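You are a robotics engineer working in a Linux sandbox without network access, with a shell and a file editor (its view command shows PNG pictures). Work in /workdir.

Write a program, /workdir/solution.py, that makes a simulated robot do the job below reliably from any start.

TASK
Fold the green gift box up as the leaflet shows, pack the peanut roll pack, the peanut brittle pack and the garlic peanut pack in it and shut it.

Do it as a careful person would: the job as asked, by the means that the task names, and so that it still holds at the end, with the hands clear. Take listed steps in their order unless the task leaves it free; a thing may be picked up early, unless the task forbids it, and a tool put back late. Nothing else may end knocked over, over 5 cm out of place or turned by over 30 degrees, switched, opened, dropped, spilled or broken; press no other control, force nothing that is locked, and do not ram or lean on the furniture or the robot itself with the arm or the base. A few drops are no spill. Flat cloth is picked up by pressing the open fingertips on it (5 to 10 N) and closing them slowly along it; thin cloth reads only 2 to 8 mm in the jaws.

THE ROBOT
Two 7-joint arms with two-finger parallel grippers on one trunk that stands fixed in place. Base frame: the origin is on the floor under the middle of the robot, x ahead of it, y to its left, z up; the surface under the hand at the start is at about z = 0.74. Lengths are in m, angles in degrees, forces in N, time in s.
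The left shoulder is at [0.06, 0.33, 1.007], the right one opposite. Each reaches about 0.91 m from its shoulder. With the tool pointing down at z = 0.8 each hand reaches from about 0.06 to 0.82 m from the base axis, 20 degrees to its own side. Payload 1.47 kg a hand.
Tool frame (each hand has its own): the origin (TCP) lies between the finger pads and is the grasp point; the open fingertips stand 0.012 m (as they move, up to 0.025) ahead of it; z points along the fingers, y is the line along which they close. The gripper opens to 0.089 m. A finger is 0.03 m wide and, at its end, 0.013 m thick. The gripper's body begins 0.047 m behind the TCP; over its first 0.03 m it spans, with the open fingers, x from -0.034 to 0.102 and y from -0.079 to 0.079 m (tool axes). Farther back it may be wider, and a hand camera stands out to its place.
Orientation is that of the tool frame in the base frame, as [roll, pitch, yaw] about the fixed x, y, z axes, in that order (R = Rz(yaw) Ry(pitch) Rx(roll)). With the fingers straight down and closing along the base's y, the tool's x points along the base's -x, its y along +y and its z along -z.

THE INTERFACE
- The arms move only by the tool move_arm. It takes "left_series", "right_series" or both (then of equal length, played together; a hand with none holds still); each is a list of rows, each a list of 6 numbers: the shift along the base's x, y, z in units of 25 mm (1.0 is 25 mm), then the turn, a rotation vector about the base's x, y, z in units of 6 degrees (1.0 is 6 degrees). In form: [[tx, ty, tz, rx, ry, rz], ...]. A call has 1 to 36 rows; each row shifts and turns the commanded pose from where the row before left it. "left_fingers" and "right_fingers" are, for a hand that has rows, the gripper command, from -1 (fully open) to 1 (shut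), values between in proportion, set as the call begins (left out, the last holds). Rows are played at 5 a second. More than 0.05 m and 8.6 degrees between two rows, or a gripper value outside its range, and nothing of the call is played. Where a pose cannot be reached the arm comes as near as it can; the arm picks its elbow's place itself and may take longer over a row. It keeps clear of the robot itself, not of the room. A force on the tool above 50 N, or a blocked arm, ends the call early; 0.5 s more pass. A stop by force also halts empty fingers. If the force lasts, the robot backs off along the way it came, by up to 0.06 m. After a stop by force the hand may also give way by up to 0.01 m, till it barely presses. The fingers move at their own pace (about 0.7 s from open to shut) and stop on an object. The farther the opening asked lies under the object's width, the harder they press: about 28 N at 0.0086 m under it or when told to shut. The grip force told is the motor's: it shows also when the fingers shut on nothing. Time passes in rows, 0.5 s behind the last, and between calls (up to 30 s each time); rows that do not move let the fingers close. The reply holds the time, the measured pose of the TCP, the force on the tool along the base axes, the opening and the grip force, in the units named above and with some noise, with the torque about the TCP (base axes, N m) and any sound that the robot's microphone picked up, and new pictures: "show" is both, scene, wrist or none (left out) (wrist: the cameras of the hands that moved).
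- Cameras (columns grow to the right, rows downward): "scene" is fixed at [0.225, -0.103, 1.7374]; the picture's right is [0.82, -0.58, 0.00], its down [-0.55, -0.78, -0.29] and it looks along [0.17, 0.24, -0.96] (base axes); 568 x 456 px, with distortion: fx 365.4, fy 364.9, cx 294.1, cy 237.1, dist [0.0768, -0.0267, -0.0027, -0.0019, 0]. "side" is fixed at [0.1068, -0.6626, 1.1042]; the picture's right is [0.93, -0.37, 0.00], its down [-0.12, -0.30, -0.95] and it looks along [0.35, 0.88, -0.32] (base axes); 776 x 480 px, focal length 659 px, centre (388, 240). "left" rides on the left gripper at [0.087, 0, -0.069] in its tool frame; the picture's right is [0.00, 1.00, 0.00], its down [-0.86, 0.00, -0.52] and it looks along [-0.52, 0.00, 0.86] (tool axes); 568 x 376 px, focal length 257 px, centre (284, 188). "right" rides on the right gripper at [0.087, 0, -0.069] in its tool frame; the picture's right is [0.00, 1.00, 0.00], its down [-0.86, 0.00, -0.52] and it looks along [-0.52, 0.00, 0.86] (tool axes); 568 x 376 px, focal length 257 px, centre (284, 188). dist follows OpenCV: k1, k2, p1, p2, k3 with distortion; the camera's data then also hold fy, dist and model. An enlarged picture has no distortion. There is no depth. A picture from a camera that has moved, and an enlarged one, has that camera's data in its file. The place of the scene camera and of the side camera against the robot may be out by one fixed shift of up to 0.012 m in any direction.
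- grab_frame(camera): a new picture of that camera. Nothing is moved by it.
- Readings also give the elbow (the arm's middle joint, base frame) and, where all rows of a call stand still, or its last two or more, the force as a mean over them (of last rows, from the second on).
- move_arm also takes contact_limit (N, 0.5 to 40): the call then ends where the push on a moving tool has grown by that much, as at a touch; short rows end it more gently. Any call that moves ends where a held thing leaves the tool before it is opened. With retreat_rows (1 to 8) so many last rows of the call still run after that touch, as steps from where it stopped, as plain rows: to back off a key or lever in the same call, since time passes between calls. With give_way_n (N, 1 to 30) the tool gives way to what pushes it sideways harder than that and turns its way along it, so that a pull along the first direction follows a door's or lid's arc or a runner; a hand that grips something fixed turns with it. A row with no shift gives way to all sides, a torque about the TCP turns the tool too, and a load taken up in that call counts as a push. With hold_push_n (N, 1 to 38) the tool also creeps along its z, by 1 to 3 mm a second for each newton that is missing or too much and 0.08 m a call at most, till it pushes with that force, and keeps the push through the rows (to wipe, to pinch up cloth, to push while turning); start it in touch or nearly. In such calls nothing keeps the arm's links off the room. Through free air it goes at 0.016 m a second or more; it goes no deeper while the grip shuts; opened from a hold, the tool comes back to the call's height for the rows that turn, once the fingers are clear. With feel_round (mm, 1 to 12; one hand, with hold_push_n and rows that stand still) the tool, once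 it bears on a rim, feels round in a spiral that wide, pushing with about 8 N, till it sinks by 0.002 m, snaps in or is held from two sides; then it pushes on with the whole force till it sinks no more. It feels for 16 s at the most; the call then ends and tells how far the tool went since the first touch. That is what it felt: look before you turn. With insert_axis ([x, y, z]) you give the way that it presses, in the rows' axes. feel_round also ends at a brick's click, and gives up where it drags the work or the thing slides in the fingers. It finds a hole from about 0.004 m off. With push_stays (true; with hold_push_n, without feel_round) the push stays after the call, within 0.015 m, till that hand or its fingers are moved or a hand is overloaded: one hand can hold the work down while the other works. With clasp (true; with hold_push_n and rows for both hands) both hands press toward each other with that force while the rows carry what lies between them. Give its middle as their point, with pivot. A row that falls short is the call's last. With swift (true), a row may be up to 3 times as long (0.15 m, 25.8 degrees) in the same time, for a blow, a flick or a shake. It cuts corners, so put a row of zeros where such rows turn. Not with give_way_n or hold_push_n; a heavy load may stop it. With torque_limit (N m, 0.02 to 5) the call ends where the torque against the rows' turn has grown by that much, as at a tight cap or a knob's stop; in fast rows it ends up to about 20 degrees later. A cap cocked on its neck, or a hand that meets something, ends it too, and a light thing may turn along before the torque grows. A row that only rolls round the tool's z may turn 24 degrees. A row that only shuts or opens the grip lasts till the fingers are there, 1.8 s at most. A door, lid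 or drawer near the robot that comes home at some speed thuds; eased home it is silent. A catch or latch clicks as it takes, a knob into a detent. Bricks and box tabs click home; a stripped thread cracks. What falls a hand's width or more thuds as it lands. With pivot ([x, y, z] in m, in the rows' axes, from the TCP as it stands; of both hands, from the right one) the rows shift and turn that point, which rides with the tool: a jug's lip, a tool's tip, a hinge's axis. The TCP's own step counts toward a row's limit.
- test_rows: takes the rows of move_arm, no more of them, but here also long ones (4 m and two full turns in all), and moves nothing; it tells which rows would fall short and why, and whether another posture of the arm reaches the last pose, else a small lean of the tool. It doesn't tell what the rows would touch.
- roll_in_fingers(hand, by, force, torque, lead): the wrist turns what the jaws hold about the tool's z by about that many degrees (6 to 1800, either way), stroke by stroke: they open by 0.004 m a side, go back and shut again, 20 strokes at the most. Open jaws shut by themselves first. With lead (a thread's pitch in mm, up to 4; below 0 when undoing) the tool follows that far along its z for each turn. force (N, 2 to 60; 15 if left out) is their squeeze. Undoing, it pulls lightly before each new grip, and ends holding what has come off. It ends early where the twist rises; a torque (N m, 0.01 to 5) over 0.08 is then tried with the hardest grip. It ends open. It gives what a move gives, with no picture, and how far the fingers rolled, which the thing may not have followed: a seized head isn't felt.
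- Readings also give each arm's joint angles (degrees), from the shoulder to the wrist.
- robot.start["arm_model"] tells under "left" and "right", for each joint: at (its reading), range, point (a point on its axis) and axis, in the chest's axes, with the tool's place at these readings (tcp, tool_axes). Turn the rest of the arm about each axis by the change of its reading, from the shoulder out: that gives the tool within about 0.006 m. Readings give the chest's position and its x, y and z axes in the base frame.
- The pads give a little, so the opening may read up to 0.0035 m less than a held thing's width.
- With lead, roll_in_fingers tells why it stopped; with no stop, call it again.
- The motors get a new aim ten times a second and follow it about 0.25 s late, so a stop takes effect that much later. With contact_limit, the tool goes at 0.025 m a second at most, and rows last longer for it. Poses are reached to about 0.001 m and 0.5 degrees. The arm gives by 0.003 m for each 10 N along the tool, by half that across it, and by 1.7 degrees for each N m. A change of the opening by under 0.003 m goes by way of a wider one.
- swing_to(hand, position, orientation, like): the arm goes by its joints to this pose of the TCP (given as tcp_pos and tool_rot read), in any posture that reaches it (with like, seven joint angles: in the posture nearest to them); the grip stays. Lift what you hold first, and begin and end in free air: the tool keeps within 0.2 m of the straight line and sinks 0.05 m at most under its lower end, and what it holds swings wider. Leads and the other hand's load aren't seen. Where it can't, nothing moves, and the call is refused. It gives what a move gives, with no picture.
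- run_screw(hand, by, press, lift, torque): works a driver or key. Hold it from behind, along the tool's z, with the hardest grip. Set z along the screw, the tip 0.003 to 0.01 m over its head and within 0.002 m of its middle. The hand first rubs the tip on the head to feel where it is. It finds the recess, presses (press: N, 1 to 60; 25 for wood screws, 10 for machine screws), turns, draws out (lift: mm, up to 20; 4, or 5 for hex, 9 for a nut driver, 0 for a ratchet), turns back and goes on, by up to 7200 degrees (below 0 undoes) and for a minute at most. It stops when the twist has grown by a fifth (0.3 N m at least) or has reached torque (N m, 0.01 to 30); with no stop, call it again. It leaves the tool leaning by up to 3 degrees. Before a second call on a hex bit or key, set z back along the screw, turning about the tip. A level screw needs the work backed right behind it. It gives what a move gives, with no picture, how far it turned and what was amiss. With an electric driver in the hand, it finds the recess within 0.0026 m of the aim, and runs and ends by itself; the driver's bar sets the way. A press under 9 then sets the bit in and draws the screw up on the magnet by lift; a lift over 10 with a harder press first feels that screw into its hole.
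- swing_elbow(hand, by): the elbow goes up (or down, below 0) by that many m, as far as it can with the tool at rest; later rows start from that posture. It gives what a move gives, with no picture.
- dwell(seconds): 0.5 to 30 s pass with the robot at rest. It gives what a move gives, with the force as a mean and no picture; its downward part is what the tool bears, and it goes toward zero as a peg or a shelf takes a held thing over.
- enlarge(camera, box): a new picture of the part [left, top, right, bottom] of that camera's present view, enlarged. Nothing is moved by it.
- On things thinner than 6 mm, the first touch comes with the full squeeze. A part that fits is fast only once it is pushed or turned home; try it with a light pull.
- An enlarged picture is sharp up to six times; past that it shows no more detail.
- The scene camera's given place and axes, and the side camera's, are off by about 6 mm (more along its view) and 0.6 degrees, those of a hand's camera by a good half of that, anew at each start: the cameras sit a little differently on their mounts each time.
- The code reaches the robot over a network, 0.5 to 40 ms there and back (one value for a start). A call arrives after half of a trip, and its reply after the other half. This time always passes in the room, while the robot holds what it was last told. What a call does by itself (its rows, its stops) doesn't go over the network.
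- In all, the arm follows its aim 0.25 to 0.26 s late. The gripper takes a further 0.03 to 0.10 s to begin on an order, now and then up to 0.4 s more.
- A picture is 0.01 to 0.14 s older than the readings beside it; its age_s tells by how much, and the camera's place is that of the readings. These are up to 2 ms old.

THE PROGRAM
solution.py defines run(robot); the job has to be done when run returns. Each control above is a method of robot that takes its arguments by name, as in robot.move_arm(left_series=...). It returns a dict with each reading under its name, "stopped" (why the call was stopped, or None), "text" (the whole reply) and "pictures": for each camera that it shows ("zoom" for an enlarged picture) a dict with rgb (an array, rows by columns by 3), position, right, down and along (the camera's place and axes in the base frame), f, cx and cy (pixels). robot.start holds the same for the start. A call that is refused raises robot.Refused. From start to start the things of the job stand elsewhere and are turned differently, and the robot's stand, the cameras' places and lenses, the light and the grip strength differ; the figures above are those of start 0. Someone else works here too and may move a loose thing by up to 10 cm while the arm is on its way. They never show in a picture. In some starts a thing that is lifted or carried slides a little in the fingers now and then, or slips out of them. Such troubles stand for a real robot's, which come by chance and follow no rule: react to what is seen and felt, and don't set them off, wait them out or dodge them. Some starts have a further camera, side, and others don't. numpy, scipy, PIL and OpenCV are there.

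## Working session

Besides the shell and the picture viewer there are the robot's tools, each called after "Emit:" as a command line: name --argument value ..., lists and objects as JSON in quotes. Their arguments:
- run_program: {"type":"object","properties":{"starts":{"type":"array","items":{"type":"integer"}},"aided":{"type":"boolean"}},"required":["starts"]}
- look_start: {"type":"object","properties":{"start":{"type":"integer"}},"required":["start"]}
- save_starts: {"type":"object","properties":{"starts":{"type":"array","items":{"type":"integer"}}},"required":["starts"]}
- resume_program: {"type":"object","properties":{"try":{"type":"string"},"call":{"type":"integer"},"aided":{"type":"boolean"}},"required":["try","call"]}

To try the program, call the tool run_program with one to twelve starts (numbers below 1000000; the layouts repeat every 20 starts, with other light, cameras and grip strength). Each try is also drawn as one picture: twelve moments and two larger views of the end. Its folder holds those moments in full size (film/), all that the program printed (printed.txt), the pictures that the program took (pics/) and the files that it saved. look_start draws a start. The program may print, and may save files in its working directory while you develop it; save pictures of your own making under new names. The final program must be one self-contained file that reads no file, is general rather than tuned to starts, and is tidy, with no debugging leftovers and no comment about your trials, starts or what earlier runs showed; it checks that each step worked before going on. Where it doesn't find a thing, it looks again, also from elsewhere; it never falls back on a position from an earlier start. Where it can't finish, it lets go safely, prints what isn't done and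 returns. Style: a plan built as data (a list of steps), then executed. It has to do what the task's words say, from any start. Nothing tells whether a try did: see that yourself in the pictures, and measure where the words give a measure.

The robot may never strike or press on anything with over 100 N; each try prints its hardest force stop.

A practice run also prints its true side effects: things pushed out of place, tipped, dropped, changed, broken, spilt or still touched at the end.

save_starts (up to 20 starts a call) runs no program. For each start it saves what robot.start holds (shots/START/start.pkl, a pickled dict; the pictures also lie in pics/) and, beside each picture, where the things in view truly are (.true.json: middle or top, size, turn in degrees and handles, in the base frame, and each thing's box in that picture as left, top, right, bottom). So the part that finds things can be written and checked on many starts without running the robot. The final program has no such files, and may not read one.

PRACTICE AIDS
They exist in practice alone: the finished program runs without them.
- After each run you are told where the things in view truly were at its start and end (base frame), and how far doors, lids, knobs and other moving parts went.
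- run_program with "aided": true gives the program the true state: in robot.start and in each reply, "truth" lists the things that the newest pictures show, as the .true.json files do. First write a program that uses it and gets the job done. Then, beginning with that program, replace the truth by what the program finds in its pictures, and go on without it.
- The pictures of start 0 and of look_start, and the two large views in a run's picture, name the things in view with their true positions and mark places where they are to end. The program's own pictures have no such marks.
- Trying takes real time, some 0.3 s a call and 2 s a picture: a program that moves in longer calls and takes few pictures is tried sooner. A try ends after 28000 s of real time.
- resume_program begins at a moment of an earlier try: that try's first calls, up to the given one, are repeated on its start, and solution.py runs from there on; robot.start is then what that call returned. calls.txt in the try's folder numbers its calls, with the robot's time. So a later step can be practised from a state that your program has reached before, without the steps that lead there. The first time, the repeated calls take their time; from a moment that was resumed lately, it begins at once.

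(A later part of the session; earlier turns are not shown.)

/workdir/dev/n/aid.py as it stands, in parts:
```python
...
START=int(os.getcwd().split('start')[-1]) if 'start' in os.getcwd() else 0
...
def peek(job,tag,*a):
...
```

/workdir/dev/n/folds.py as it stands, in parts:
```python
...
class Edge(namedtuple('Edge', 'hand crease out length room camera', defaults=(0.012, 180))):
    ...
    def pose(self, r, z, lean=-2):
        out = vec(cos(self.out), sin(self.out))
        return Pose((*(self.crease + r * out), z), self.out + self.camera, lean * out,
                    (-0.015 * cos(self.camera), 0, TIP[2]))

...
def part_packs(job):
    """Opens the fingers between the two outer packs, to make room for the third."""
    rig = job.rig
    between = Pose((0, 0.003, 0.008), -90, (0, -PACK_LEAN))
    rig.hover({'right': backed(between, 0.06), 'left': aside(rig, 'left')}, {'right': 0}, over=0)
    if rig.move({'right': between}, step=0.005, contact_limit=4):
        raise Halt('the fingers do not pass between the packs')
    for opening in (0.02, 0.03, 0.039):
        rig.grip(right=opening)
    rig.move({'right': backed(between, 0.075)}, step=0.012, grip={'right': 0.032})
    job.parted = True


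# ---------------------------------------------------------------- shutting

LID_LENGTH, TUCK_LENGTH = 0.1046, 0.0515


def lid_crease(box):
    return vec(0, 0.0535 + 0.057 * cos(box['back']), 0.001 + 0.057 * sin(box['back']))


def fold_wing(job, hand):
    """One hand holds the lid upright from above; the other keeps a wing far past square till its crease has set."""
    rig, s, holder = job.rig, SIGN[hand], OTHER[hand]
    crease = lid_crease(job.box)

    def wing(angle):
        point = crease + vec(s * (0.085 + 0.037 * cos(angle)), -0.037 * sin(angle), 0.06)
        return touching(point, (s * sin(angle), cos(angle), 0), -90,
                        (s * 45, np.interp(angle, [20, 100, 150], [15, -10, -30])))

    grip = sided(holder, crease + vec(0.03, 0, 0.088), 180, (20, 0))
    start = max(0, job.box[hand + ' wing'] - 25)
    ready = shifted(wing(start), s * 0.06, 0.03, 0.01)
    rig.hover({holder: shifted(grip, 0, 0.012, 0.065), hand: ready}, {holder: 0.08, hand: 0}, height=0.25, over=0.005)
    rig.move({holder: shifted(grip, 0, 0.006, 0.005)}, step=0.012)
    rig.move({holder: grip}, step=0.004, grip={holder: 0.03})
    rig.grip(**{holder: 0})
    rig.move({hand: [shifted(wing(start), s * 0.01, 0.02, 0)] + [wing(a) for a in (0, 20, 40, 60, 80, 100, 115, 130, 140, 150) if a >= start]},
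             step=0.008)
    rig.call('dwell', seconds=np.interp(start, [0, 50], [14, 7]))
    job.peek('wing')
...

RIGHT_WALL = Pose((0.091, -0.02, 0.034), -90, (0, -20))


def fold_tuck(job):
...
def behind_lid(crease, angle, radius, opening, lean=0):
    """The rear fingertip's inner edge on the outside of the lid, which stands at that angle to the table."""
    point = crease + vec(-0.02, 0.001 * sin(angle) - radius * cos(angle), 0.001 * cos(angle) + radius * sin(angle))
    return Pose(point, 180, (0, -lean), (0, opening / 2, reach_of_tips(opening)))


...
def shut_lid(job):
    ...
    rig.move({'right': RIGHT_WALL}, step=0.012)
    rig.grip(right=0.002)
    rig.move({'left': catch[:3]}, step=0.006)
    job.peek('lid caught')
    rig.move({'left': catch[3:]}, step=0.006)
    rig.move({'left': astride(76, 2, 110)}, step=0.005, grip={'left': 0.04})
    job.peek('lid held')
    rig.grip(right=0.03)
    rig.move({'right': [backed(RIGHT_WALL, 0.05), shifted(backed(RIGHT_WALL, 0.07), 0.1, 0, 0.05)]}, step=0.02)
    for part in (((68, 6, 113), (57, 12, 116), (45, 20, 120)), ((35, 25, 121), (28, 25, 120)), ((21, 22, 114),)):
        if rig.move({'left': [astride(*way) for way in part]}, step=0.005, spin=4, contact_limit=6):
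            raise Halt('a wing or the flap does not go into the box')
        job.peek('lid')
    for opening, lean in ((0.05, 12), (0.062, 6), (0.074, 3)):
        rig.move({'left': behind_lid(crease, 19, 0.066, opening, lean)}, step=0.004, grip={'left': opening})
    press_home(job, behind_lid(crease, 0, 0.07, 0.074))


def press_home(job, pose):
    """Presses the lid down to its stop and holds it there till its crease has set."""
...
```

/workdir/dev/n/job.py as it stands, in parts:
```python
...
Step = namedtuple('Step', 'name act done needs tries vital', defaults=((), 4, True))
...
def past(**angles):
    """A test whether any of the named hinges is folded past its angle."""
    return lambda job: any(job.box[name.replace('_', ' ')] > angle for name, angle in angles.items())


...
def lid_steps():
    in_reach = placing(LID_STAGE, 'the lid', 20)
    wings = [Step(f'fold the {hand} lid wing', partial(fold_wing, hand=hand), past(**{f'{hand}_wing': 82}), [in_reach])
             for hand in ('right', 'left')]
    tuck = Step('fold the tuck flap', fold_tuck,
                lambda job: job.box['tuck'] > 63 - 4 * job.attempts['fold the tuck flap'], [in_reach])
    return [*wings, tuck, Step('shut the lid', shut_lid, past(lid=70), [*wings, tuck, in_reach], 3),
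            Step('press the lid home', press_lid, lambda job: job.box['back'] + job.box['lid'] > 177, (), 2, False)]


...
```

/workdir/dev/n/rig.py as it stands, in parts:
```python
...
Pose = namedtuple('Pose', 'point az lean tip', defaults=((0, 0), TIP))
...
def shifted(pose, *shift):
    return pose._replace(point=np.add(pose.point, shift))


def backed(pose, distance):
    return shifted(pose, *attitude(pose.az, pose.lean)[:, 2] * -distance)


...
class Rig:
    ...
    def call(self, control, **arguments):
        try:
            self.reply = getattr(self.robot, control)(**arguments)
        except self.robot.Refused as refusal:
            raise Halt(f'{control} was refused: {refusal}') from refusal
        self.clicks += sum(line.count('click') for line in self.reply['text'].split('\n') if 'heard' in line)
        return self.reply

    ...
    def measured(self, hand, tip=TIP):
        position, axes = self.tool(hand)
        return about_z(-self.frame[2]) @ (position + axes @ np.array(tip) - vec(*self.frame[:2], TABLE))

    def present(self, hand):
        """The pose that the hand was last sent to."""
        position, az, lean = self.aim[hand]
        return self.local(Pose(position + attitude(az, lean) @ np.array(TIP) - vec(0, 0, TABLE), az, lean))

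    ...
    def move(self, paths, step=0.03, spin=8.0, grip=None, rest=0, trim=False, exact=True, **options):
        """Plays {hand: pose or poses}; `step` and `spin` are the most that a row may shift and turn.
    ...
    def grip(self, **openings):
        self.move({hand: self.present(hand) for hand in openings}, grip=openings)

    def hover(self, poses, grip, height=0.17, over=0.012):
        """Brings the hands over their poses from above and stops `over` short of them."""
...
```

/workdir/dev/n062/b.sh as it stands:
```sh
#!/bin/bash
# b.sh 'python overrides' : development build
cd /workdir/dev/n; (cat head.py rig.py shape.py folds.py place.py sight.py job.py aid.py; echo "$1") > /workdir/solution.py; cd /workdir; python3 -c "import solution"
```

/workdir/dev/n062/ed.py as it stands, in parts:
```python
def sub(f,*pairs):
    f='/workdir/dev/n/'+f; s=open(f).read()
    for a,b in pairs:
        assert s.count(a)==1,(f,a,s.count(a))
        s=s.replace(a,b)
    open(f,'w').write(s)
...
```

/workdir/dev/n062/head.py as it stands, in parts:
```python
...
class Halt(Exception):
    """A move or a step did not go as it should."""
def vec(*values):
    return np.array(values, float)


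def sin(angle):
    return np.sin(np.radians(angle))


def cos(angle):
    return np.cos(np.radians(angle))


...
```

```bash
cd /workdir/dev/n; cat ed.py; cp -r /workdir/dev/n /workdir/dev/n066 2>/dev/null; python3 - <<'E'
import sys
sys.path.insert(0,'/workdir/dev/n')
from ed import *
sub('folds.py',
("""RIGHT_WALL = Pose((0.091, -0.02, 0.034), -90, (0, -20))
""","""RIGHT_WALL = Pose((0.091, -0.02, 0.034), -90, (0, -20))
OFF_RIGHT_WALL = [backed(RIGHT_WALL, 0.05), shifted(backed(RIGHT_WALL, 0.07), 0.1, 0, 0.05)]
"""),
("""    rig.move({'right': [backed(RIGHT_WALL, 0.05), shifted(backed(RIGHT_WALL, 0.07), 0.1, 0, 0.05)]}, step=0.02)
""","""    rig.move({'right': OFF_RIGHT_WALL}, step=0.02)
    rig.trail.clear()
    job.peek('lid free')
"""),
("""    press_home(job, behind_lid(crease, 0, 0.07, 0.074))
""","""    job.peek('lid open jaws')
    press_home(job, behind_lid(crease, 0, 0.07, 0.074))
"""),
("""    rig = job.rig
    if not rig.move({'left': shifted(pose, 0, 0, -0.009)}, step=0.003, contact_limit=5):
        raise Halt('the lid meets no stop')
    job.peek('lid home')
    if rig.measured('left', pose.tip)[2] > pose.point[2] + 0.006:
        raise Halt('the lid stops too high')
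    rig.call('dwell', seconds=30)
    rig.move({'left': shifted(rig.present('left'), 0, 0, 0.04)}, step=0.004)
    job.peek('lid let go')
    job.box.update({'lid': 89, 'tuck': 88, 'left wing': 88, 'right wing': 88})
""","""    rig = job.rig
    job.box.update({'lid': 94, 'tuck': 85, 'left wing': 90, 'right wing': 90})
    for _ in range(2):
        rig.move({'left': shifted(pose, 0, 0, -0.009)}, step=0.003, contact_limit=5)
        job.peek('lid home')
        home = rig.measured('left', pose.tip)[2] < pose.point[2] + 0.002
        if home:
            rig.call('dwell', seconds=30)
            break
    rig.move({'left': shifted(rig.present('left'), 0, 0, 0.05)}, step=0.004)
    rig.trail.clear()
    job.peek('lid let go')
    if not home:
        raise Halt('the lid stops too high')


def open_lid(job):
    \"\"\"Pushes a half-shut lid back by the edge of its flap, far enough for it to stay open.\"\"\"
    rig, box = job.rig, job.box
    start = 180 - box['back'] - box['lid']

    def at_edge(angle, gap=0.0):
        flap = angle - box['tuck']
        edge = lid_crease(box) + LID_LENGTH * vec(0, -cos(angle), sin(angle)) + TUCK_LENGTH * vec(0, -cos(flap), sin(flap))
        return Pose(edge + vec(-0.02, -0.013 - gap, -0.017), 180, (-8, 0))

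    rig.hover({'left': at_edge(start, 0.014), 'right': OFF_RIGHT_WALL[1]}, {'left': 0, 'right': 0.035},
              height=0.24, over=0.04)
    rig.move({'left': [at_edge(start, 0.014)] + [at_edge(a) for a in np.linspace(start, 105, 6)]}, step=0.008)
    job.peek('lid raised')
    rig.move({'right': OFF_RIGHT_WALL[::-1]}, step=0.02, trim=True)
    if rig.move({'right': RIGHT_WALL}, step=0.005, contact_limit=6):
        raise Halt('the fingers do not pass round the wall')
    rig.grip(right=0.002)
    rig.move({'left': [at_edge(a) for a in (118, 130, 142, 154)]}, step=0.01)
    rig.call('dwell', seconds=5)
    job.peek('lid thrown back')
    rig.move({'left': [at_edge(a) for a in (135, 115, 100)] + [at_edge(85, 0.01), shifted(at_edge(85, 0.01), 0, 0, 0.05)]},
             step=0.012)
    rig.grip(right=0.03)
    rig.move({'right': OFF_RIGHT_WALL}, step=0.02)
    box['lid'] = -8
"""))
sub('job.py',
("""    return [*wings, tuck, Step('shut the lid', shut_lid, past(lid=70), [*wings, tuck, in_reach], 3),
            Step('press the lid home', press_lid, lambda job: job.box['back'] + job.box['lid'] > 177, (), 2, False)]""",
"""    reopen = Step('open the lid again', open_lid, lambda job: job.box['lid'] < 5)
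    return [*wings, tuck, Step('shut the lid', shut_lid, past(lid=70), [reopen, *wings, tuck, in_reach]),
            Step('press the lid home', press_lid, lambda job: job.box['back'] + job.box['lid'] > 177, tries=2)]"""))
E
cat sight.py
```

```text
def sub(f,*pairs):
    f='/workdir/dev/n/'+f; s=open(f).read()
    for a,b in pairs:
        assert s.count(a)==1,(f,a,s.count(a))
        s=s.replace(a,b)
    open(f,'w').write(s)
def between(f,a,b,new):
    f='/workdir/dev/n/'+f; s=open(f).read(); assert s.count(a)==1,(a,s.count(a)); i=s.index(a); j=s.index(b,i+1) if b else len(s)
    open(f,'w').write(s[:i]+new+s[j:])
# ---------------------------------------------------------------- seeing

CAMERA_DOUBT = vec(0.003, 0.003, 0.007, 0.4, 0.4, 0.4)
CARD_COLOUR = vec(0.67, 1, 0.735)


def ramp(value, low, high):
    return np.clip((value - low) / (high - low), 0, 1)


def sample(image, pixels):
    flat = pixels.reshape(-1, 2)
    return ndimage.map_coordinates(image, [flat[:, 1], flat[:, 0]], order=1, mode='nearest').reshape(pixels.shape[:-1])


def fill(image, polygon):
    cv2.fillPoly(image, [np.round(16 * np.clip(polygon, -5e3, 5e3)).astype(np.int32)], 1, shift=4)


class Camera:
    """How a hand's camera sits on its mount, as a shift and a turn, and the gains that take out its colour cast."""

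    def __init__(self):
        self.error, self.gains = np.zeros(6), np.ones(3)

    def balance(self, views):
        card = np.median(np.concatenate([view.colours[view.green > 0.9] for view in views]), axis=0)
        self.gains = CARD_COLOUR * card[1] / card


class View:
    """A picture of a hand's camera."""

    def __init__(self, hand, picture, tool, opening, camera, leaflet):
        self.hand, self.error = hand, camera.error
        self.position, self.focal = np.array(picture['position']), picture['f']
        self.axes = np.array([picture['right'], picture['down'], picture['along']])
        self.middle = vec(picture['cx'], picture['cy']) - 0.5
        self.colours = cv2.GaussianBlur((picture['rgb'] * camera.gains).astype(np.float32), (0, 0), 0.7)
        red, green, blue = np.moveaxis(self.colours, 2, 0)
        total = red + green + blue + 10
        self.tint, self.brightness = green - red, total / 3
        self.chroma = np.log((self.colours[..., :2] + 4) / (self.colours[..., 1:] + 4))
        self.green = ramp(self.tint / total, 0.03, 0.08) * ramp((green - blue) / total, 0, 0.04)
        self.clear = self._clear_of_fingers(tool, opening)
        self.prints = leaflet.prints_in(self) if leaflet else np.zeros_like(self.green)
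        evidence = self.green * (1 - self.prints) - self.clear * (1 - self.green)
        self.evidence = cv2.resize(evidence, None, fx=0.5, fy=0.5, interpolation=cv2.INTER_AREA)

    def _clear_of_fingers(self, tool, opening):
        hidden = np.zeros(self.green.shape, np.uint8)
        for side in (-1, 1):
            finger = [(x, side * (opening / 2 + y), z) for x in (-0.018, 0.018) for y, z in (
                (-0.004, reach_of_tips(opening) + 0.003), (0.016, reach_of_tips(opening) + 0.003),
                (-0.004, -0.03), (0.018, -0.015), (0.04, -0.03))]
            fill(hidden, cv2.convexHull(self.pixels(tool[0] + np.array(finger) @ tool[1].T).astype(np.float32))[:, 0])
        hidden[[0, 1, -2, -1]] = hidden[:, [0, 1, -2, -1]] = 1
        return 1 - hidden

    def pixels(self, points, error=None):
        error = self.error if error is None else error
        seen = (points - self.position) @ (turn(error[3:]) @ self.axes).T + error[:3]
        return self.middle + self.focal * seen[..., :2] / np.maximum(seen[..., 2:], 0.01)

    def on_plane(self, pixels, point, normal):
        """The points that the pixels show of a plane whose normal points to the camera's side."""
        axes = turn(self.error[3:]) @ self.axes
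        origin = self.position - self.error[:3] @ axes
        rays = np.c_[(pixels - self.middle) / self.focal, np.ones(len(pixels))] @ axes
        return origin + rays * ((point - origin) @ normal / np.minimum(rays @ normal, -1e-3))[:, None]

    def on_level(self, pixels, height):
        return self.on_plane(pixels, vec(0, 0, TABLE + height), vec(0, 0, 1))

    def past_box(self, state):
        """The pixels that neither the box nor a finger hides."""
        return self.clear * (1 - cv2.dilate(self.silhouette(self.pixels(CORNERS.at(state)), 1), np.ones((9, 9))))

    def silhouette(self, corners, scale):
        image = np.zeros((int(self.green.shape[0] * scale), int(self.green.shape[1] * scale)), np.uint8)
        for polygon in np.split((corners + 0.5) * scale - 0.5, CORNERS.breaks):
            fill(image, polygon)
        return image

    def overlap(self, states):
        """For each state, the green pixels less the other ones that the box would cover."""
        return np.array([4 * cv2.sumElems(self.evidence * self.silhouette(corners, 0.5))[0]
                         for corners in self.pixels(CORNERS.at(states))])

    def outline(self, state, reach):
        """The marks of the rim that lie on the silhouette, the way out at each, and where the green ends there."""
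        pixels = self.pixels(RIM.at(state))
        ahead = self.pixels(RIM_AHEAD.at(state)) - pixels
        length = np.linalg.norm(ahead, axis=1, keepdims=True)
        out = ahead[:, ::-1] * (1, -1) / np.maximum(length, 1e-9)
        cover = self.silhouette(self.pixels(CORNERS.at(state)), 4)

        def across(image, steps, scale=1):
            return sample(image, (pixels[:, None] + np.asarray(steps)[:, None] * out[:, None] + 0.5) * scale - 0.5)

        out = out * np.where(across(cover, [2], 4) > 0, -1, 1)
        which = np.flatnonzero((across(cover, [0.5, 1.5, 3, 4.5], 4).max(axis=1) == 0) & (length[:, 0] > 0.1)
                               & (across(cover, [-1, -2.5], 4).min(axis=1) > 0)
                               & (across(self.clear, [-2, 3]).min(axis=1) > 0)
                               & (across(self.prints, [0, 3]).max(axis=1) < 0.5))
        pixels, out = pixels[which], out[which]
        steps = np.arange(-reach - 2, reach + 2.1, 0.5)
        green = across(self.green, steps)
        drop = np.minimum(green[:, :-8], green[:, 2:-6]) - np.maximum(green[:, 7:-1], green[:, 8:])
        best = np.argmax(drop - 0.03 * np.abs(steps[4:-4]), axis=1)
        pixels = pixels + steps[4 + best][:, None] * out
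        found = (drop[np.arange(len(best)), best] > 0.6) & (sample(self.prints, pixels) < 0.5)
        steps = np.arange(-2.5, 2.6, 0.5)
        slope = np.maximum(-np.diff(across(self.tint, steps), axis=1), 1e-6) ** 2
        pixels = pixels + (slope @ (steps[1:] - 0.25) / slope.sum(axis=1))[:, None] * out
        return which, out, pixels, found


class Leaflet:
    """Where the leaflet leans behind the box, and its green prints, which must not be taken for the box."""

    CELL, HALF_WIDTH, LEAN = 0.003, 0.42, 35

    def __init__(self, views, state):
        greens = [view.green * view.past_box(state) for view in views]
        cells = np.mgrid[:110, :280].transpose(1, 2, 0) * self.CELL - (0, self.HALF_WIDTH)

        def projected(place, step):
            foot, axes = self.plane(place)
            points = foot + cells[::step, ::step] @ axes[:2]
            return np.array([sample(green, view.pixels(points)) for view, green in zip(views, greens)])

        def accord(place):
            seen = projected(place, 3)
            return (np.sum(seen.sum(axis=0) ** 2) - np.sum(seen ** 2)) / (seen.sum() + 50)

        x, yaw = max(((x, yaw) for x in np.arange(0.6, 0.9, 0.01) for yaw in range(-12, 13, 3)), key=accord)
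        self.place = max(((x + dx, yaw + k) for dx in np.linspace(-0.006, 0.006, 5) for k in range(-2, 3)), key=accord)
        self.prints = cv2.dilate(ramp(projected(self.place, 1).max(axis=0), 0, 0.2), np.ones((5, 5)))

    def plane(self, place):
        """A point of the foot, and the directions up the sheet, along the foot and out of the sheet."""
        axes = np.array([(sin(self.LEAN), 0, cos(self.LEAN)), (0, 1, 0), (-cos(self.LEAN), 0, sin(self.LEAN))])
        return vec(place[0], 0.2, TABLE), axes @ about_z(place[1]).T

    def prints_in(self, view):
        foot, axes = self.plane(self.place)
        rows, columns = np.indices(view.green.shape).reshape(2, -1)
        cells = ((view.on_plane(np.c_[columns, rows], foot, axes[2]) - foot) @ axes[:2].T + (0, self.HALF_WIDTH))
        return ndimage.map_coordinates(self.prints, cells.T / self.CELL, order=1).reshape(view.green.shape)


def merit(views, states, expected, doubt):
    strange = np.minimum(((states - expected) / doubt) ** 2, 9).sum(axis=1)
    return sum(view.overlap(states) for view in views) - 20 * strange


def rough_fit(views, state, expected, doubt):
    """Turns one hinge at a time, and shifts the box, so that its silhouettes cover the most green."""
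    def varied(i, values):
        states = np.tile(state, (len(values), 1))
        states[:, i] = values
        return states[np.argmax(merit(views, states, expected, doubt))]

    for span in (1, 0.4):
        for i in (0, 1, 2, 0, 1):
            state = varied(i, state[i] + span * np.linspace(-1, 1, 11) * (15 if i == 2 else 0.025))
        for i in 3 + np.flatnonzero(doubt[3:] > 4):
            state = varied(i, np.r_[state[i], np.arange(-24, 145, 8)] if span == 1 else state[i] + np.arange(-16, 17, 4))
    return state


def fine_fit(views, state, expected, doubt, calibrate=False):
    """Draws the silhouettes onto the edges of the green; returns the state and the share of them that it explains.

    With `calibrate`, the errors of the cameras are fitted too.
    """
    size = len(state)
    errors = {view.hand: view.error for view in views} if calibrate else {}
    values = np.concatenate([state, *errors.values()])
    expected = np.concatenate([expected, np.zeros(6 * len(errors))])
    doubt = np.concatenate([doubt, np.tile(CAMERA_DOUBT, len(errors))])
    nudge = np.r_[1e-4, 1e-4, np.full(size - 2, 0.05), np.tile(CAMERA_DOUBT / 20, len(errors))]
    for reach, spread in ((10, 5), (8, 3), (6, 2), (4, 1.2), (3, 0.8), (3, 0.8), (3, 0.8)):
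        rows, gaps, marks = [], [], 0
        for view in views:
            which, out, edge, found = view.outline(values[:size], reach)
            marks += len(which)
            which, out, edge = which[found], out[found], edge[found]
            points = RIM.at(values[:size] + np.r_[np.zeros((1, size)), np.diag(nudge[:size])], which)
            offsets = np.sum((view.pixels(points) - edge) * out, axis=-1)
            row = np.zeros((len(which), len(values)))
            row[:, :size] = (offsets[1:] - offsets[0]).T
            for k, step in enumerate(np.diag(CAMERA_DOUBT / 20) if calibrate else []):
                column = size + 6 * list(errors).index(view.hand) + k
                row[:, column] = np.sum((view.pixels(points[0], view.error + step) - edge) * out, axis=1) - offsets[0]
            rows.append(row / nudge)
            gaps.append(offsets[0])
        rows, gaps = np.concatenate(rows), np.concatenate(gaps)
        trust = 0.5 / (1 + (gaps / spread) ** 2) ** 2
        pull = 1 / (doubt ** 2 + (values - expected) ** 2 / 4)
        values = values - np.linalg.solve(rows.T @ (rows * trust[:, None]) + np.diag(pull),
                                          rows.T @ (trust * gaps) + pull * (values - expected))
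        for error, fitted in zip(errors.values(), values[size:].reshape(-1, 6)):
            error[:] = fitted
    return values[:size], np.count_nonzero(np.abs(gaps) < 1.5) / max(marks, 60)


def likely_places(views, state):
    """Tries the box all over the table and returns the few places where it would cover the most green."""
    shape = INSIDE.at(np.r_[0, 0, 0, state[3:]])
    grid = np.array([(x, y, 0) for x in np.arange(0.24, 0.75, 0.015) for y in np.arange(-0.25, 0.55, 0.015)])
    places = []
    for yaw in range(-180, 180, 10):
        points = grid[:, None] + shape @ about_z(yaw).T
        greens = sum(sample(view.evidence, view.pixels(points) / 2).sum(axis=1) for view in views)
        places.append(np.r_[grid[np.argmax(greens), :2], yaw, state[3:]])
    scores = sum(view.overlap(np.array(places)) for view in views)
    peaks = np.flatnonzero(scores == ndimage.maximum_filter1d(scores, 5, mode='wrap'))
    return [places[i] for i in sorted(peaks, key=lambda i: -scores[i])[:4]]


def best_fit(views, guesses, expected, doubt):
    """The best of the fits begun from each of the guesses, and the share of its outline that the pictures show."""
    fits = []
    for guess in guesses:
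        state, share = fine_fit(views, rough_fit(views, guess, guess, doubt), guess, doubt)
        fits.append((merit(views, state[None], expected, doubt)[0] * (1 + 0.1 * share), state, share))
    return max(fits, key=lambda fit: fit[0])[1:]


TRAY_FLOOR = 0.004
ON_EDGE = (PACK_SIZE[0], PACK_SIZE[2], PACK_SIZE[1])
CUBE = np.array([(x, y, z) for x in (-0.5, 0.5) for y in (-0.5, 0.5) for z in (0, 1)])
Pack = namedtuple('Pack', 'foot yaw size match')


def pack_colour(view, name):
    """The pixels in the colour of a pack: the roll is yellow, the brittle red and the garlic peanuts white."""
    hue, saturation, _ = np.moveaxis(cv2.cvtColor(view.colours, cv2.COLOR_RGB2HSV), 2, 0)
    mask = {'roll': (hue > 36) & (hue < 66) & (saturation > 0.3),
            'brittle': (np.abs(wrap(hue + 4)) < 15) & (saturation > 0.4),
            'garlic': (saturation < 0.25) & (view.brightness > 80)}[name]
    mask = cv2.medianBlur((mask & (view.brightness > 30)).astype(np.uint8), 3)
    return cv2.morphologyEx(mask, cv2.MORPH_CLOSE, np.ones((5, 5)))


def shared_area(first, second):
    """The share of two convex outlines' joint area that lies in both."""
    common = cv2.intersectConvexConvex(first, second)[0]
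    return common / (cv2.contourArea(first) + cv2.contourArea(second) - common)


def find_pack(view, name):
    """The patch of the pack's colour that has its shape best, lying flat or on its edge; None if there is none."""
    fits = []
    for patch in cv2.findContours(pack_colour(view, name), cv2.RETR_EXTERNAL, cv2.CHAIN_APPROX_SIMPLE)[0]:
        patch = cv2.convexHull(patch).astype(np.float32)
        middle, sides, angle = cv2.minAreaRect(1000 * view.on_level(patch[:, 0], 0.015)[:, :2].astype(np.float32))
        if not (28 < min(sides) < 85 and 70 < max(sides) < 135 and 200 < middle[0] < 850 and abs(middle[1]) < 550):
            continue
        # The sides of a pack may be too dark to show its colour.
        for size, part, favour in ((PACK_SIZE, CUBE, 1), (PACK_SIZE, CUBE[1::2], 1), (ON_EDGE, CUBE, 0.85)):
            def misfit(place):
                corners = (part * size) @ about_z(place[2]).T + vec(*place[:2] / 1000, TABLE + TRAY_FLOOR)
                return -shared_area(cv2.convexHull(view.pixels(corners).astype(np.float32)), patch)

            start = vec(*middle, angle + 90 * (sides[1] > sides[0]))
            fit = optimize.minimize(misfit, start, method='Nelder-Mead', options={
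                'initial_simplex': start + np.r_[np.zeros((1, 3)), 6 * np.eye(3)], 'xatol': 0.1, 'fatol': 0.001})
            fits.append(Pack(vec(*fit.x[:2] / 1000, TRAY_FLOOR), fit.x[2], size, -fit.fun * favour))
    return max((pack for pack in fits if pack.match > 0.72), key=lambda pack: pack.match, default=None)


def packs_inside(views, frame):
    """The names of the packs that the pictures show in the box."""
    def area(view, name):
        rows, columns = np.nonzero(cv2.morphologyEx(pack_colour(view, name), cv2.MORPH_OPEN, np.ones((5, 5))) & view.clear)
        points = (view.on_level(np.c_[columns, rows], 0.022) - vec(*frame[:2], 0)) @ about_z(frame[2])
        points = points[(np.abs(points[:, 0]) < 0.09) & (np.abs(points[:, 1]) < 0.055)]
        return len(np.unique(np.round(points[:, :2] / 0.004), axis=0)) * 0.004 ** 2

    return {name for name in SEATS if max(area(view, name) for view in views) > 0.3 * PACK_SIZE[0] * PACK_SIZE[1]}


def free_table(views, state, before=None):
    """For each cell of the map, whether it is bare wood or lies under the box.

    A map from `before` changes only where two pictures agree.
    """
    cells = np.stack(np.meshgrid(*map(np.arange, MAP_SHAPE), indexing='ij'), axis=-1)
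    points = np.concatenate([MAP_ORIGIN + MAP_CELL * cells, np.full((*MAP_SHAPE, 1), TABLE)], axis=-1)
    box = np.zeros(MAP_SHAPE, np.uint8)
    for polygon in np.split((CORNERS.at(state)[:, :2] - MAP_ORIGIN) / MAP_CELL, CORNERS.breaks):
        fill(box, polygon[:, ::-1])
    gap = MAP_CELL * ndimage.distance_transform_edt(1 - box)
    votes = np.zeros(MAP_SHAPE)
    for view in views:
        pixels = view.pixels(points)
        seen = sample(view.past_box(state), pixels) > 0
        chroma = np.stack([sample(view.chroma[..., k], pixels) for k in (0, 1)], axis=-1)
        beside = seen & (gap > 0.01) & (gap < 0.04)
        if np.count_nonzero(beside) > 200:
            wood = np.all(np.abs(chroma - np.median(chroma[beside], axis=0)) < (0.13, 0.17), axis=-1)
            brightness = sample(view.brightness, pixels)
            lit = brightness > (0.55 if before is None else 0.2) * np.median(brightness[beside])
            votes += seen * np.where(wood & lit, 1, -0.8)
    if before is not None:
        taken = ndimage.binary_opening(votes < -1, np.ones((4, 4)))
        return before & ~taken | ndimage.binary_opening(votes > 1, np.ones((4, 4))) & (before.mean(axis=1) > 0.3)[:, None]
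    free = ndimage.binary_opening((votes > 0) | (gap < np.where(votes < 0, 0.008, 0.025)), np.ones((3, 3)))
    free[:np.argmax(free[:, 110:220].mean(axis=1) > 0.6)] = False
    return free
```

```bash
cd /workdir/dev/n; python3 - <<'E'
import sys
sys.path.insert(0,'/workdir/dev/n')
from ed import *
sub('job.py',
("""    return [*wings, tuck, Step('shut the lid', shut_lid, past(lid=70), [reopen, *wings, tuck, in_reach]),
            Step('press the lid home', press_lid, lambda job: job.box['back'] + job.box['lid'] > 177, tries=2)]""",
"""    shut = Step('shut the lid', shut_lid, past(lid=70), [reopen, *wings, tuck, in_reach])
    return [*wings, tuck, shut,
            Step('press the lid home', press_lid, lambda job: job.box['back'] + job.box['lid'] > 177, [shut], 2)]"""))
open('aid.py','a').write('''
CYCLES=0; _press_home=press_home
def press_home(job,pose):
    job.cycle=getattr(job,'cycle',0)+1
    if job.cycle>CYCLES: return _press_home(job,pose)
    rig=job.rig
    for k in list(job.attempts):
        if 'lid' in k or 'tuck' in k: job.attempts[k]=0
    rig.move({'left':shifted(rig.present('left'),0,0,.13)},step=.008); rig.trail.clear()
    if job.cycle==CYCLES and START%2:
        c=lid_crease({'back':90})
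        rig.move({'left':[behind_lid(c,a,r,.074) for a,r in((100,.16),(100,.09),(80,.07),(60,.07),(40,.07),(19,.066))]},step=.008)
        job.peek('lid spoilt'); _press_home(job,pose)
    raise Halt('cycle')
''')
E
grep -n "START=" aid.py; ./b.sh "PEEK=('halt','lid'); SYNC=False; CYCLES=3"
```

```text
5:START=int(os.getcwd().split('start')[-1]) if 'start' in os.getcwd() else 0
```

Emit:
run_program --starts '[40,41,43,48,49,50,53,54,55,56,57,59]' --aided true

```text
start 40: the program ran to its end; ended at 1217 s after 620 calls; force stops 2, the hardest at 50 N; side effects: none; picture: runs/067_start40/film.png
truly, at the start (base frame, m): green gift box middle [0.473, 0.224, 0.741], turned 19.0 degrees; peanut roll pack middle [0.395, -0.055, 0.754], turned -162.0 degrees; green gift box inside top [0.472, 0.228, 0.742], turned 19.0 degrees; peanut brittle pack middle [0.417, -0.134, 0.754], turned -165.0 degrees; garlic peanut pack middle [0.439, -0.213, 0.754], turned -168.0 degrees; snack tray middle [0.417, -0.134, 0.746], turned -164.0 degrees; green gift box left outer wall middle [0.358, 0.184, 0.741], turned to -0.0 degrees (shut 90.0, open 0.0); green gift box left front ear middle [0.392, 0.11, 0.741], turned to -0.0 degrees (shut 90.0, open 0.0); green gift box front wall middle [0.5, 0.147, 0.741], turned to 0.0 degrees (shut 90.0, open 0.0); green gift box left wall top middle [0.329, 0.173, 0.741], turned to 0.0 degrees (shut 90.0, open 0.0); green gift box left back ear middle [0.338, 0.262, 0.741], turned to 0.0 degrees (shut 90.0, open 0.0); green gift box back wall middle [0.446, 0.301, 0.741], turned to -0.0 degrees (shut 90.0, open 0.0); green gift box left inner wall middle [0.3, 0.163, 0.741], turned to 0.0 degrees (shut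 90.0, open 0.0); green gift box right outer wall middle [0.588, 0.265, 0.741], turned to -0.0 degrees (shut 90.0, open 0.0); green gift box right front ear middle [0.608, 0.186, 0.741], turned to -0.0 degrees (shut 90.0, open 0.0); green gift box left lid wing middle [0.318, 0.344, 0.741], turned to 0.0 degrees (shut 90.0, open 0.0)
truly, at the end (base frame, m): green gift box middle [0.497, 0.144, 0.741], turned -84.0 degrees; peanut roll pack middle [0.494, 0.203, 0.752], turned 7.0 degrees; green gift box inside top [0.501, 0.144, 0.742], turned -84.0 degrees; peanut brittle pack middle [0.509, 0.084, 0.752], turned 7.0 degrees; garlic peanut pack middle [0.503, 0.145, 0.752], turned 6.0 degrees; green gift box left wall top middle [0.487, 0.234, 0.798], turned to 86.6 degrees (shut 90.0, open 0.0); green gift box right wall top middle [0.507, 0.053, 0.798], turned to 83.6 degrees (shut 90.0, open 0.0); green gift box left back ear middle [0.517, 0.237, 0.767], turned to 89.5 degrees (shut 90.0, open 0.0); green gift box left lid wing middle [0.487, 0.227, 0.775], turned to 92.0 degrees (shut 90.0, open 0.0); green gift box lid middle [0.497, 0.144, 0.796], turned to 91.1 degrees (shut 90.0, open 0.0); green gift box left inner wall middle [0.488, 0.231, 0.77], turned to 92.7 degrees (shut 90.0, open 0.0); green gift box left outer wall middle [0.487, 0.236, 0.77], turned to 89.5 degrees (shut 90.0, open 0.0); green gift box front wall middle [0.444, 0.138, 0.769], turned to 89.1 degrees (shut 90.0, open 0.0); green gift box tuck flap middle [0.446, 0.138, 0.768], turned to 88.5 degrees (shut 90.0, open 0.0); green gift box right front ear middle [0.477, 0.05, 0.768], turned to 89.5 degrees (shut 90.0, open 0.0); green gift box left front ear middle [0.457, 0.231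, 0.768], turned to 89.5 degrees (shut 90.0, open 0.0)
truly, parts that move: green gift box left outer wall turns from 90 (shut) to 0 (open) degrees: -0 at the start, -0.1 to 92.8 on the way, 89.5 at the end; green gift box left front ear turns from 90 (shut) to 0 (open) degrees: -0 at the start, -8.2 to 150.3 on the way, 89.5 at the end; green gift box front wall turns from 90 (shut) to 0 (open) degrees: 0 at the start, 0 to 147.7 on the way, 89.1 at the end; green gift box left wall top turns from 90 (shut) to 0 (open) degrees: 0 at the start, -3.1 to 88.2 on the way, 86.6 at the end; green gift box left back ear turns from 90 (shut) to 0 (open) degrees: 0 at the start, -13.5 to 147.1 on the way, 89.5 at the end; green gift box back wall turns from 90 (shut) to 0 (open) degrees: -0 at the start, -0.1 to 151.8 on the way, 91.2 at the end; green gift box left inner wall turns from 90 (shut) to 0 (open) degrees: 0 at the start, 0 to 139.9 on the way, 92.7 at the end; green gift box right outer wall turns from 90 (shut) to 0 (open) degrees: -0 at the start, -0.6 to 90.5 on the way, 89.6 at the end
Trying to move the box to a handy place for the long walls: stopped in row 8 (left hand): the force on the tool passed its limit at 50 N (the readings are from after the stop); the commanded pose is now the measured one.
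Trying to fold the right lid wing: a pose is out of reach.
Trying to shut the lid: cycle.
Trying to shut the lid: cycle.
Trying to shut the lid: stopped in row 8 (left hand): the force on the tool passed its limit at 50 N (the readings are from after the stop); the commanded pose is now the measured one.
The box is folded, packed and shut.
END 620 t=1217 real=2071

start 41: the program ran to its end; ended at 1782 s after 931 calls; force stops 0; side effects: none; picture: runs/067_start41/film.png
truly, at the start (base frame, m): green gift box middle [0.328, 0.211, 0.741], turned -109.0 degrees; peanut roll pack middle [0.349, -0.26, 0.754], turned -21.0 degrees; green gift box inside top [0.332, 0.21, 0.742], turned -109.0 degrees; peanut brittle pack middle [0.381, -0.184, 0.754], turned -24.0 degrees; garlic peanut pack middle [0.414, -0.109, 0.754], turned -27.0 degrees; green gift box back wall middle [0.405, 0.185, 0.741], turned to -0.0 degrees (shut 90.0, open 0.0); green gift box lid middle [0.482, 0.159, 0.741], turned to -0.0 degrees (shut 90.0, open 0.0); green gift box left back ear middle [0.441, 0.293, 0.741], turned to 0.0 degrees (shut 90.0, open 0.0); snack tray middle [0.381, -0.184, 0.746], turned -23.0 degrees; green gift box left lid wing middle [0.518, 0.259, 0.741], turned to 0.0 degrees (shut 90.0, open 0.0); green gift box left outer wall middle [0.367, 0.327, 0.741], turned to -0.0 degrees (shut 90.0, open 0.0); green gift box tuck flap middle [0.555, 0.133, 0.741], turned to -0.0 degrees (shut 90.0, open 0.0); green gift box left wall top middle [0.377, 0.356, 0.741], turned to 0.0 degrees (shut 90.0, open 0.0); green gift box right lid wing middle [0.449, 0.058, 0.741], turned to 0.0 degrees (shut 90.0, open 0.0); green gift box right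 back ear middle [0.367, 0.077, 0.741], turned to 0.0 degrees (shut 90.0, open 0.0); green gift box left inner wall middle [0.387, 0.385, 0.741], turned to 0.0 degrees (shut 90.0, open 0.0)
truly, at the end (base frame, m): green gift box middle [0.49, 0.109, 0.741], turned -78.0 degrees; peanut roll pack middle [0.487, 0.17, 0.752], turned -166.0 degrees; green gift box inside top [0.494, 0.11, 0.742], turned -78.0 degrees; peanut brittle pack middle [0.512, 0.049, 0.752], turned -167.0 degrees; garlic peanut pack middle [0.5, 0.11, 0.752], turned 12.0 degrees; green gift box left wall top middle [0.47, 0.198, 0.798], turned to 86.5 degrees (shut 90.0, open 0.0); green gift box right wall top middle [0.509, 0.02, 0.798], turned to 84.1 degrees (shut 90.0, open 0.0); green gift box left back ear middle [0.5, 0.204, 0.768], turned to 89.5 degrees (shut 90.0, open 0.0); green gift box lid middle [0.491, 0.109, 0.796], turned to 92.3 degrees (shut 90.0, open 0.0); green gift box left lid wing middle [0.472, 0.192, 0.775], turned to 89.0 degrees (shut 90.0, open 0.0); green gift box front wall middle [0.437, 0.098, 0.769], turned to 89.4 degrees (shut 90.0, open 0.0); green gift box left inner wall middle [0.471, 0.195, 0.77], turned to 92.7 degrees (shut 90.0, open 0.0); green gift box left outer wall middle [0.47, 0.2, 0.77], turned to 89.5 degrees (shut 90.0, open 0.0); green gift box tuck flap middle [0.44, 0.098, 0.768], turned to 87.1 degrees (shut 90.0, open 0.0); gift box leaflet middle [0.769, 0.301, 0.873], turned -83.0 degrees; green gift box right front ear middle [0.479, 0.013, 0.768], turned to 89.5 degrees (shut 90.0, open 0.0)
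truly, parts that move: green gift box back wall turns from 90 (shut) to 0 (open) degrees: -0 at the start, -0.1 to 149.6 on the way, 89.9 at the end; green gift box lid turns from 90 (shut) to 0 (open) degrees: -0 at the start, -61.3 to 92.3 on the way, 92.3 at the end; green gift box left back ear turns from 90 (shut) to 0 (open) degrees: 0 at the start, -11.3 to 150.6 on the way, 89.5 at the end; green gift box left lid wing turns from 90 (shut) to 0 (open) degrees: 0 at the start, -0.9 to 150 on the way, 89 at the end; green gift box left outer wall turns from 90 (shut) to 0 (open) degrees: -0 at the start, -0.1 to 93.1 on the way, 89.5 at the end; green gift box tuck flap turns from 90 (shut) to 0 (open) degrees: -0 at the start, -33.7 to 134 on the way, 87.1 at the end; green gift box left wall top turns from 90 (shut) to 0 (open) degrees: 0 at the start, -3 to 89 on the way, 86.5 at the end; green gift box right lid wing turns from 90 (shut) to 0 (open) degrees: 0 at the start, 0 to 151.2 on the way, 89.7 at the end
Trying to shut the lid: cycle.
Trying to open the lid again: the fingers do not pass round the wall.
Trying to open the lid again: the fingers do not pass round the wall.
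Trying to shut the lid: cycle.
Trying to open the lid again: the fingers do not pass round the wall.
Trying to shut the lid: the lid stops too high.
Trying to open the lid again: the fingers do not pass round the wall.
Trying to open the lid again: the fingers do not pass round the wall.
The box is folded, packed and shut.
END 931 t=1782 real=3150

start 43: the program ran to its end; ended at 1032 s after 500 calls; force stops 0; side effects: none; picture: runs/067_start43/film.png
truly, at the start (base frame, m): green gift box middle [0.397, 0.196, 0.741], turned -76.0 degrees; peanut roll pack middle [0.473, -0.286, 0.754], turned 52.0 degrees; green gift box inside top [0.401, 0.197, 0.742], turned -76.0 degrees; peanut brittle pack middle [0.411, -0.233, 0.754], turned 49.0 degrees; garlic peanut pack middle [0.348, -0.179, 0.754], turned 46.0 degrees; green gift box back wall middle [0.477, 0.216, 0.741], turned to -0.0 degrees (shut 90.0, open 0.0); green gift box right outer wall middle [0.428, 0.078, 0.741], turned to -0.0 degrees (shut 90.0, open 0.0); green gift box right back ear middle [0.504, 0.105, 0.741], turned to 0.0 degrees (shut 90.0, open 0.0); green gift box right wall top middle [0.435, 0.048, 0.741], turned to 0.0 degrees (shut 90.0, open 0.0); green gift box front wall middle [0.318, 0.175, 0.741], turned to 0.0 degrees (shut 90.0, open 0.0); green gift box right front ear middle [0.348, 0.065, 0.741], turned to -0.0 degrees (shut 90.0, open 0.0); green gift box right inner wall middle [0.443, 0.018, 0.741], turned to 0.0 degrees (shut 90.0, open 0.0); snack tray middle [0.411, -0.233, 0.746], turned 50.0 degrees; green gift box lid middle [0.555, 0.236, 0.741], turned to -0.0 degrees (shut 90.0, open 0.0); green gift box right lid wing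 middle [0.583, 0.134, 0.741], turned to 0.0 degrees (shut 90.0, open 0.0); green gift box left back ear middle [0.447, 0.326, 0.741], turned to 0.0 degrees (shut 90.0, open 0.0)
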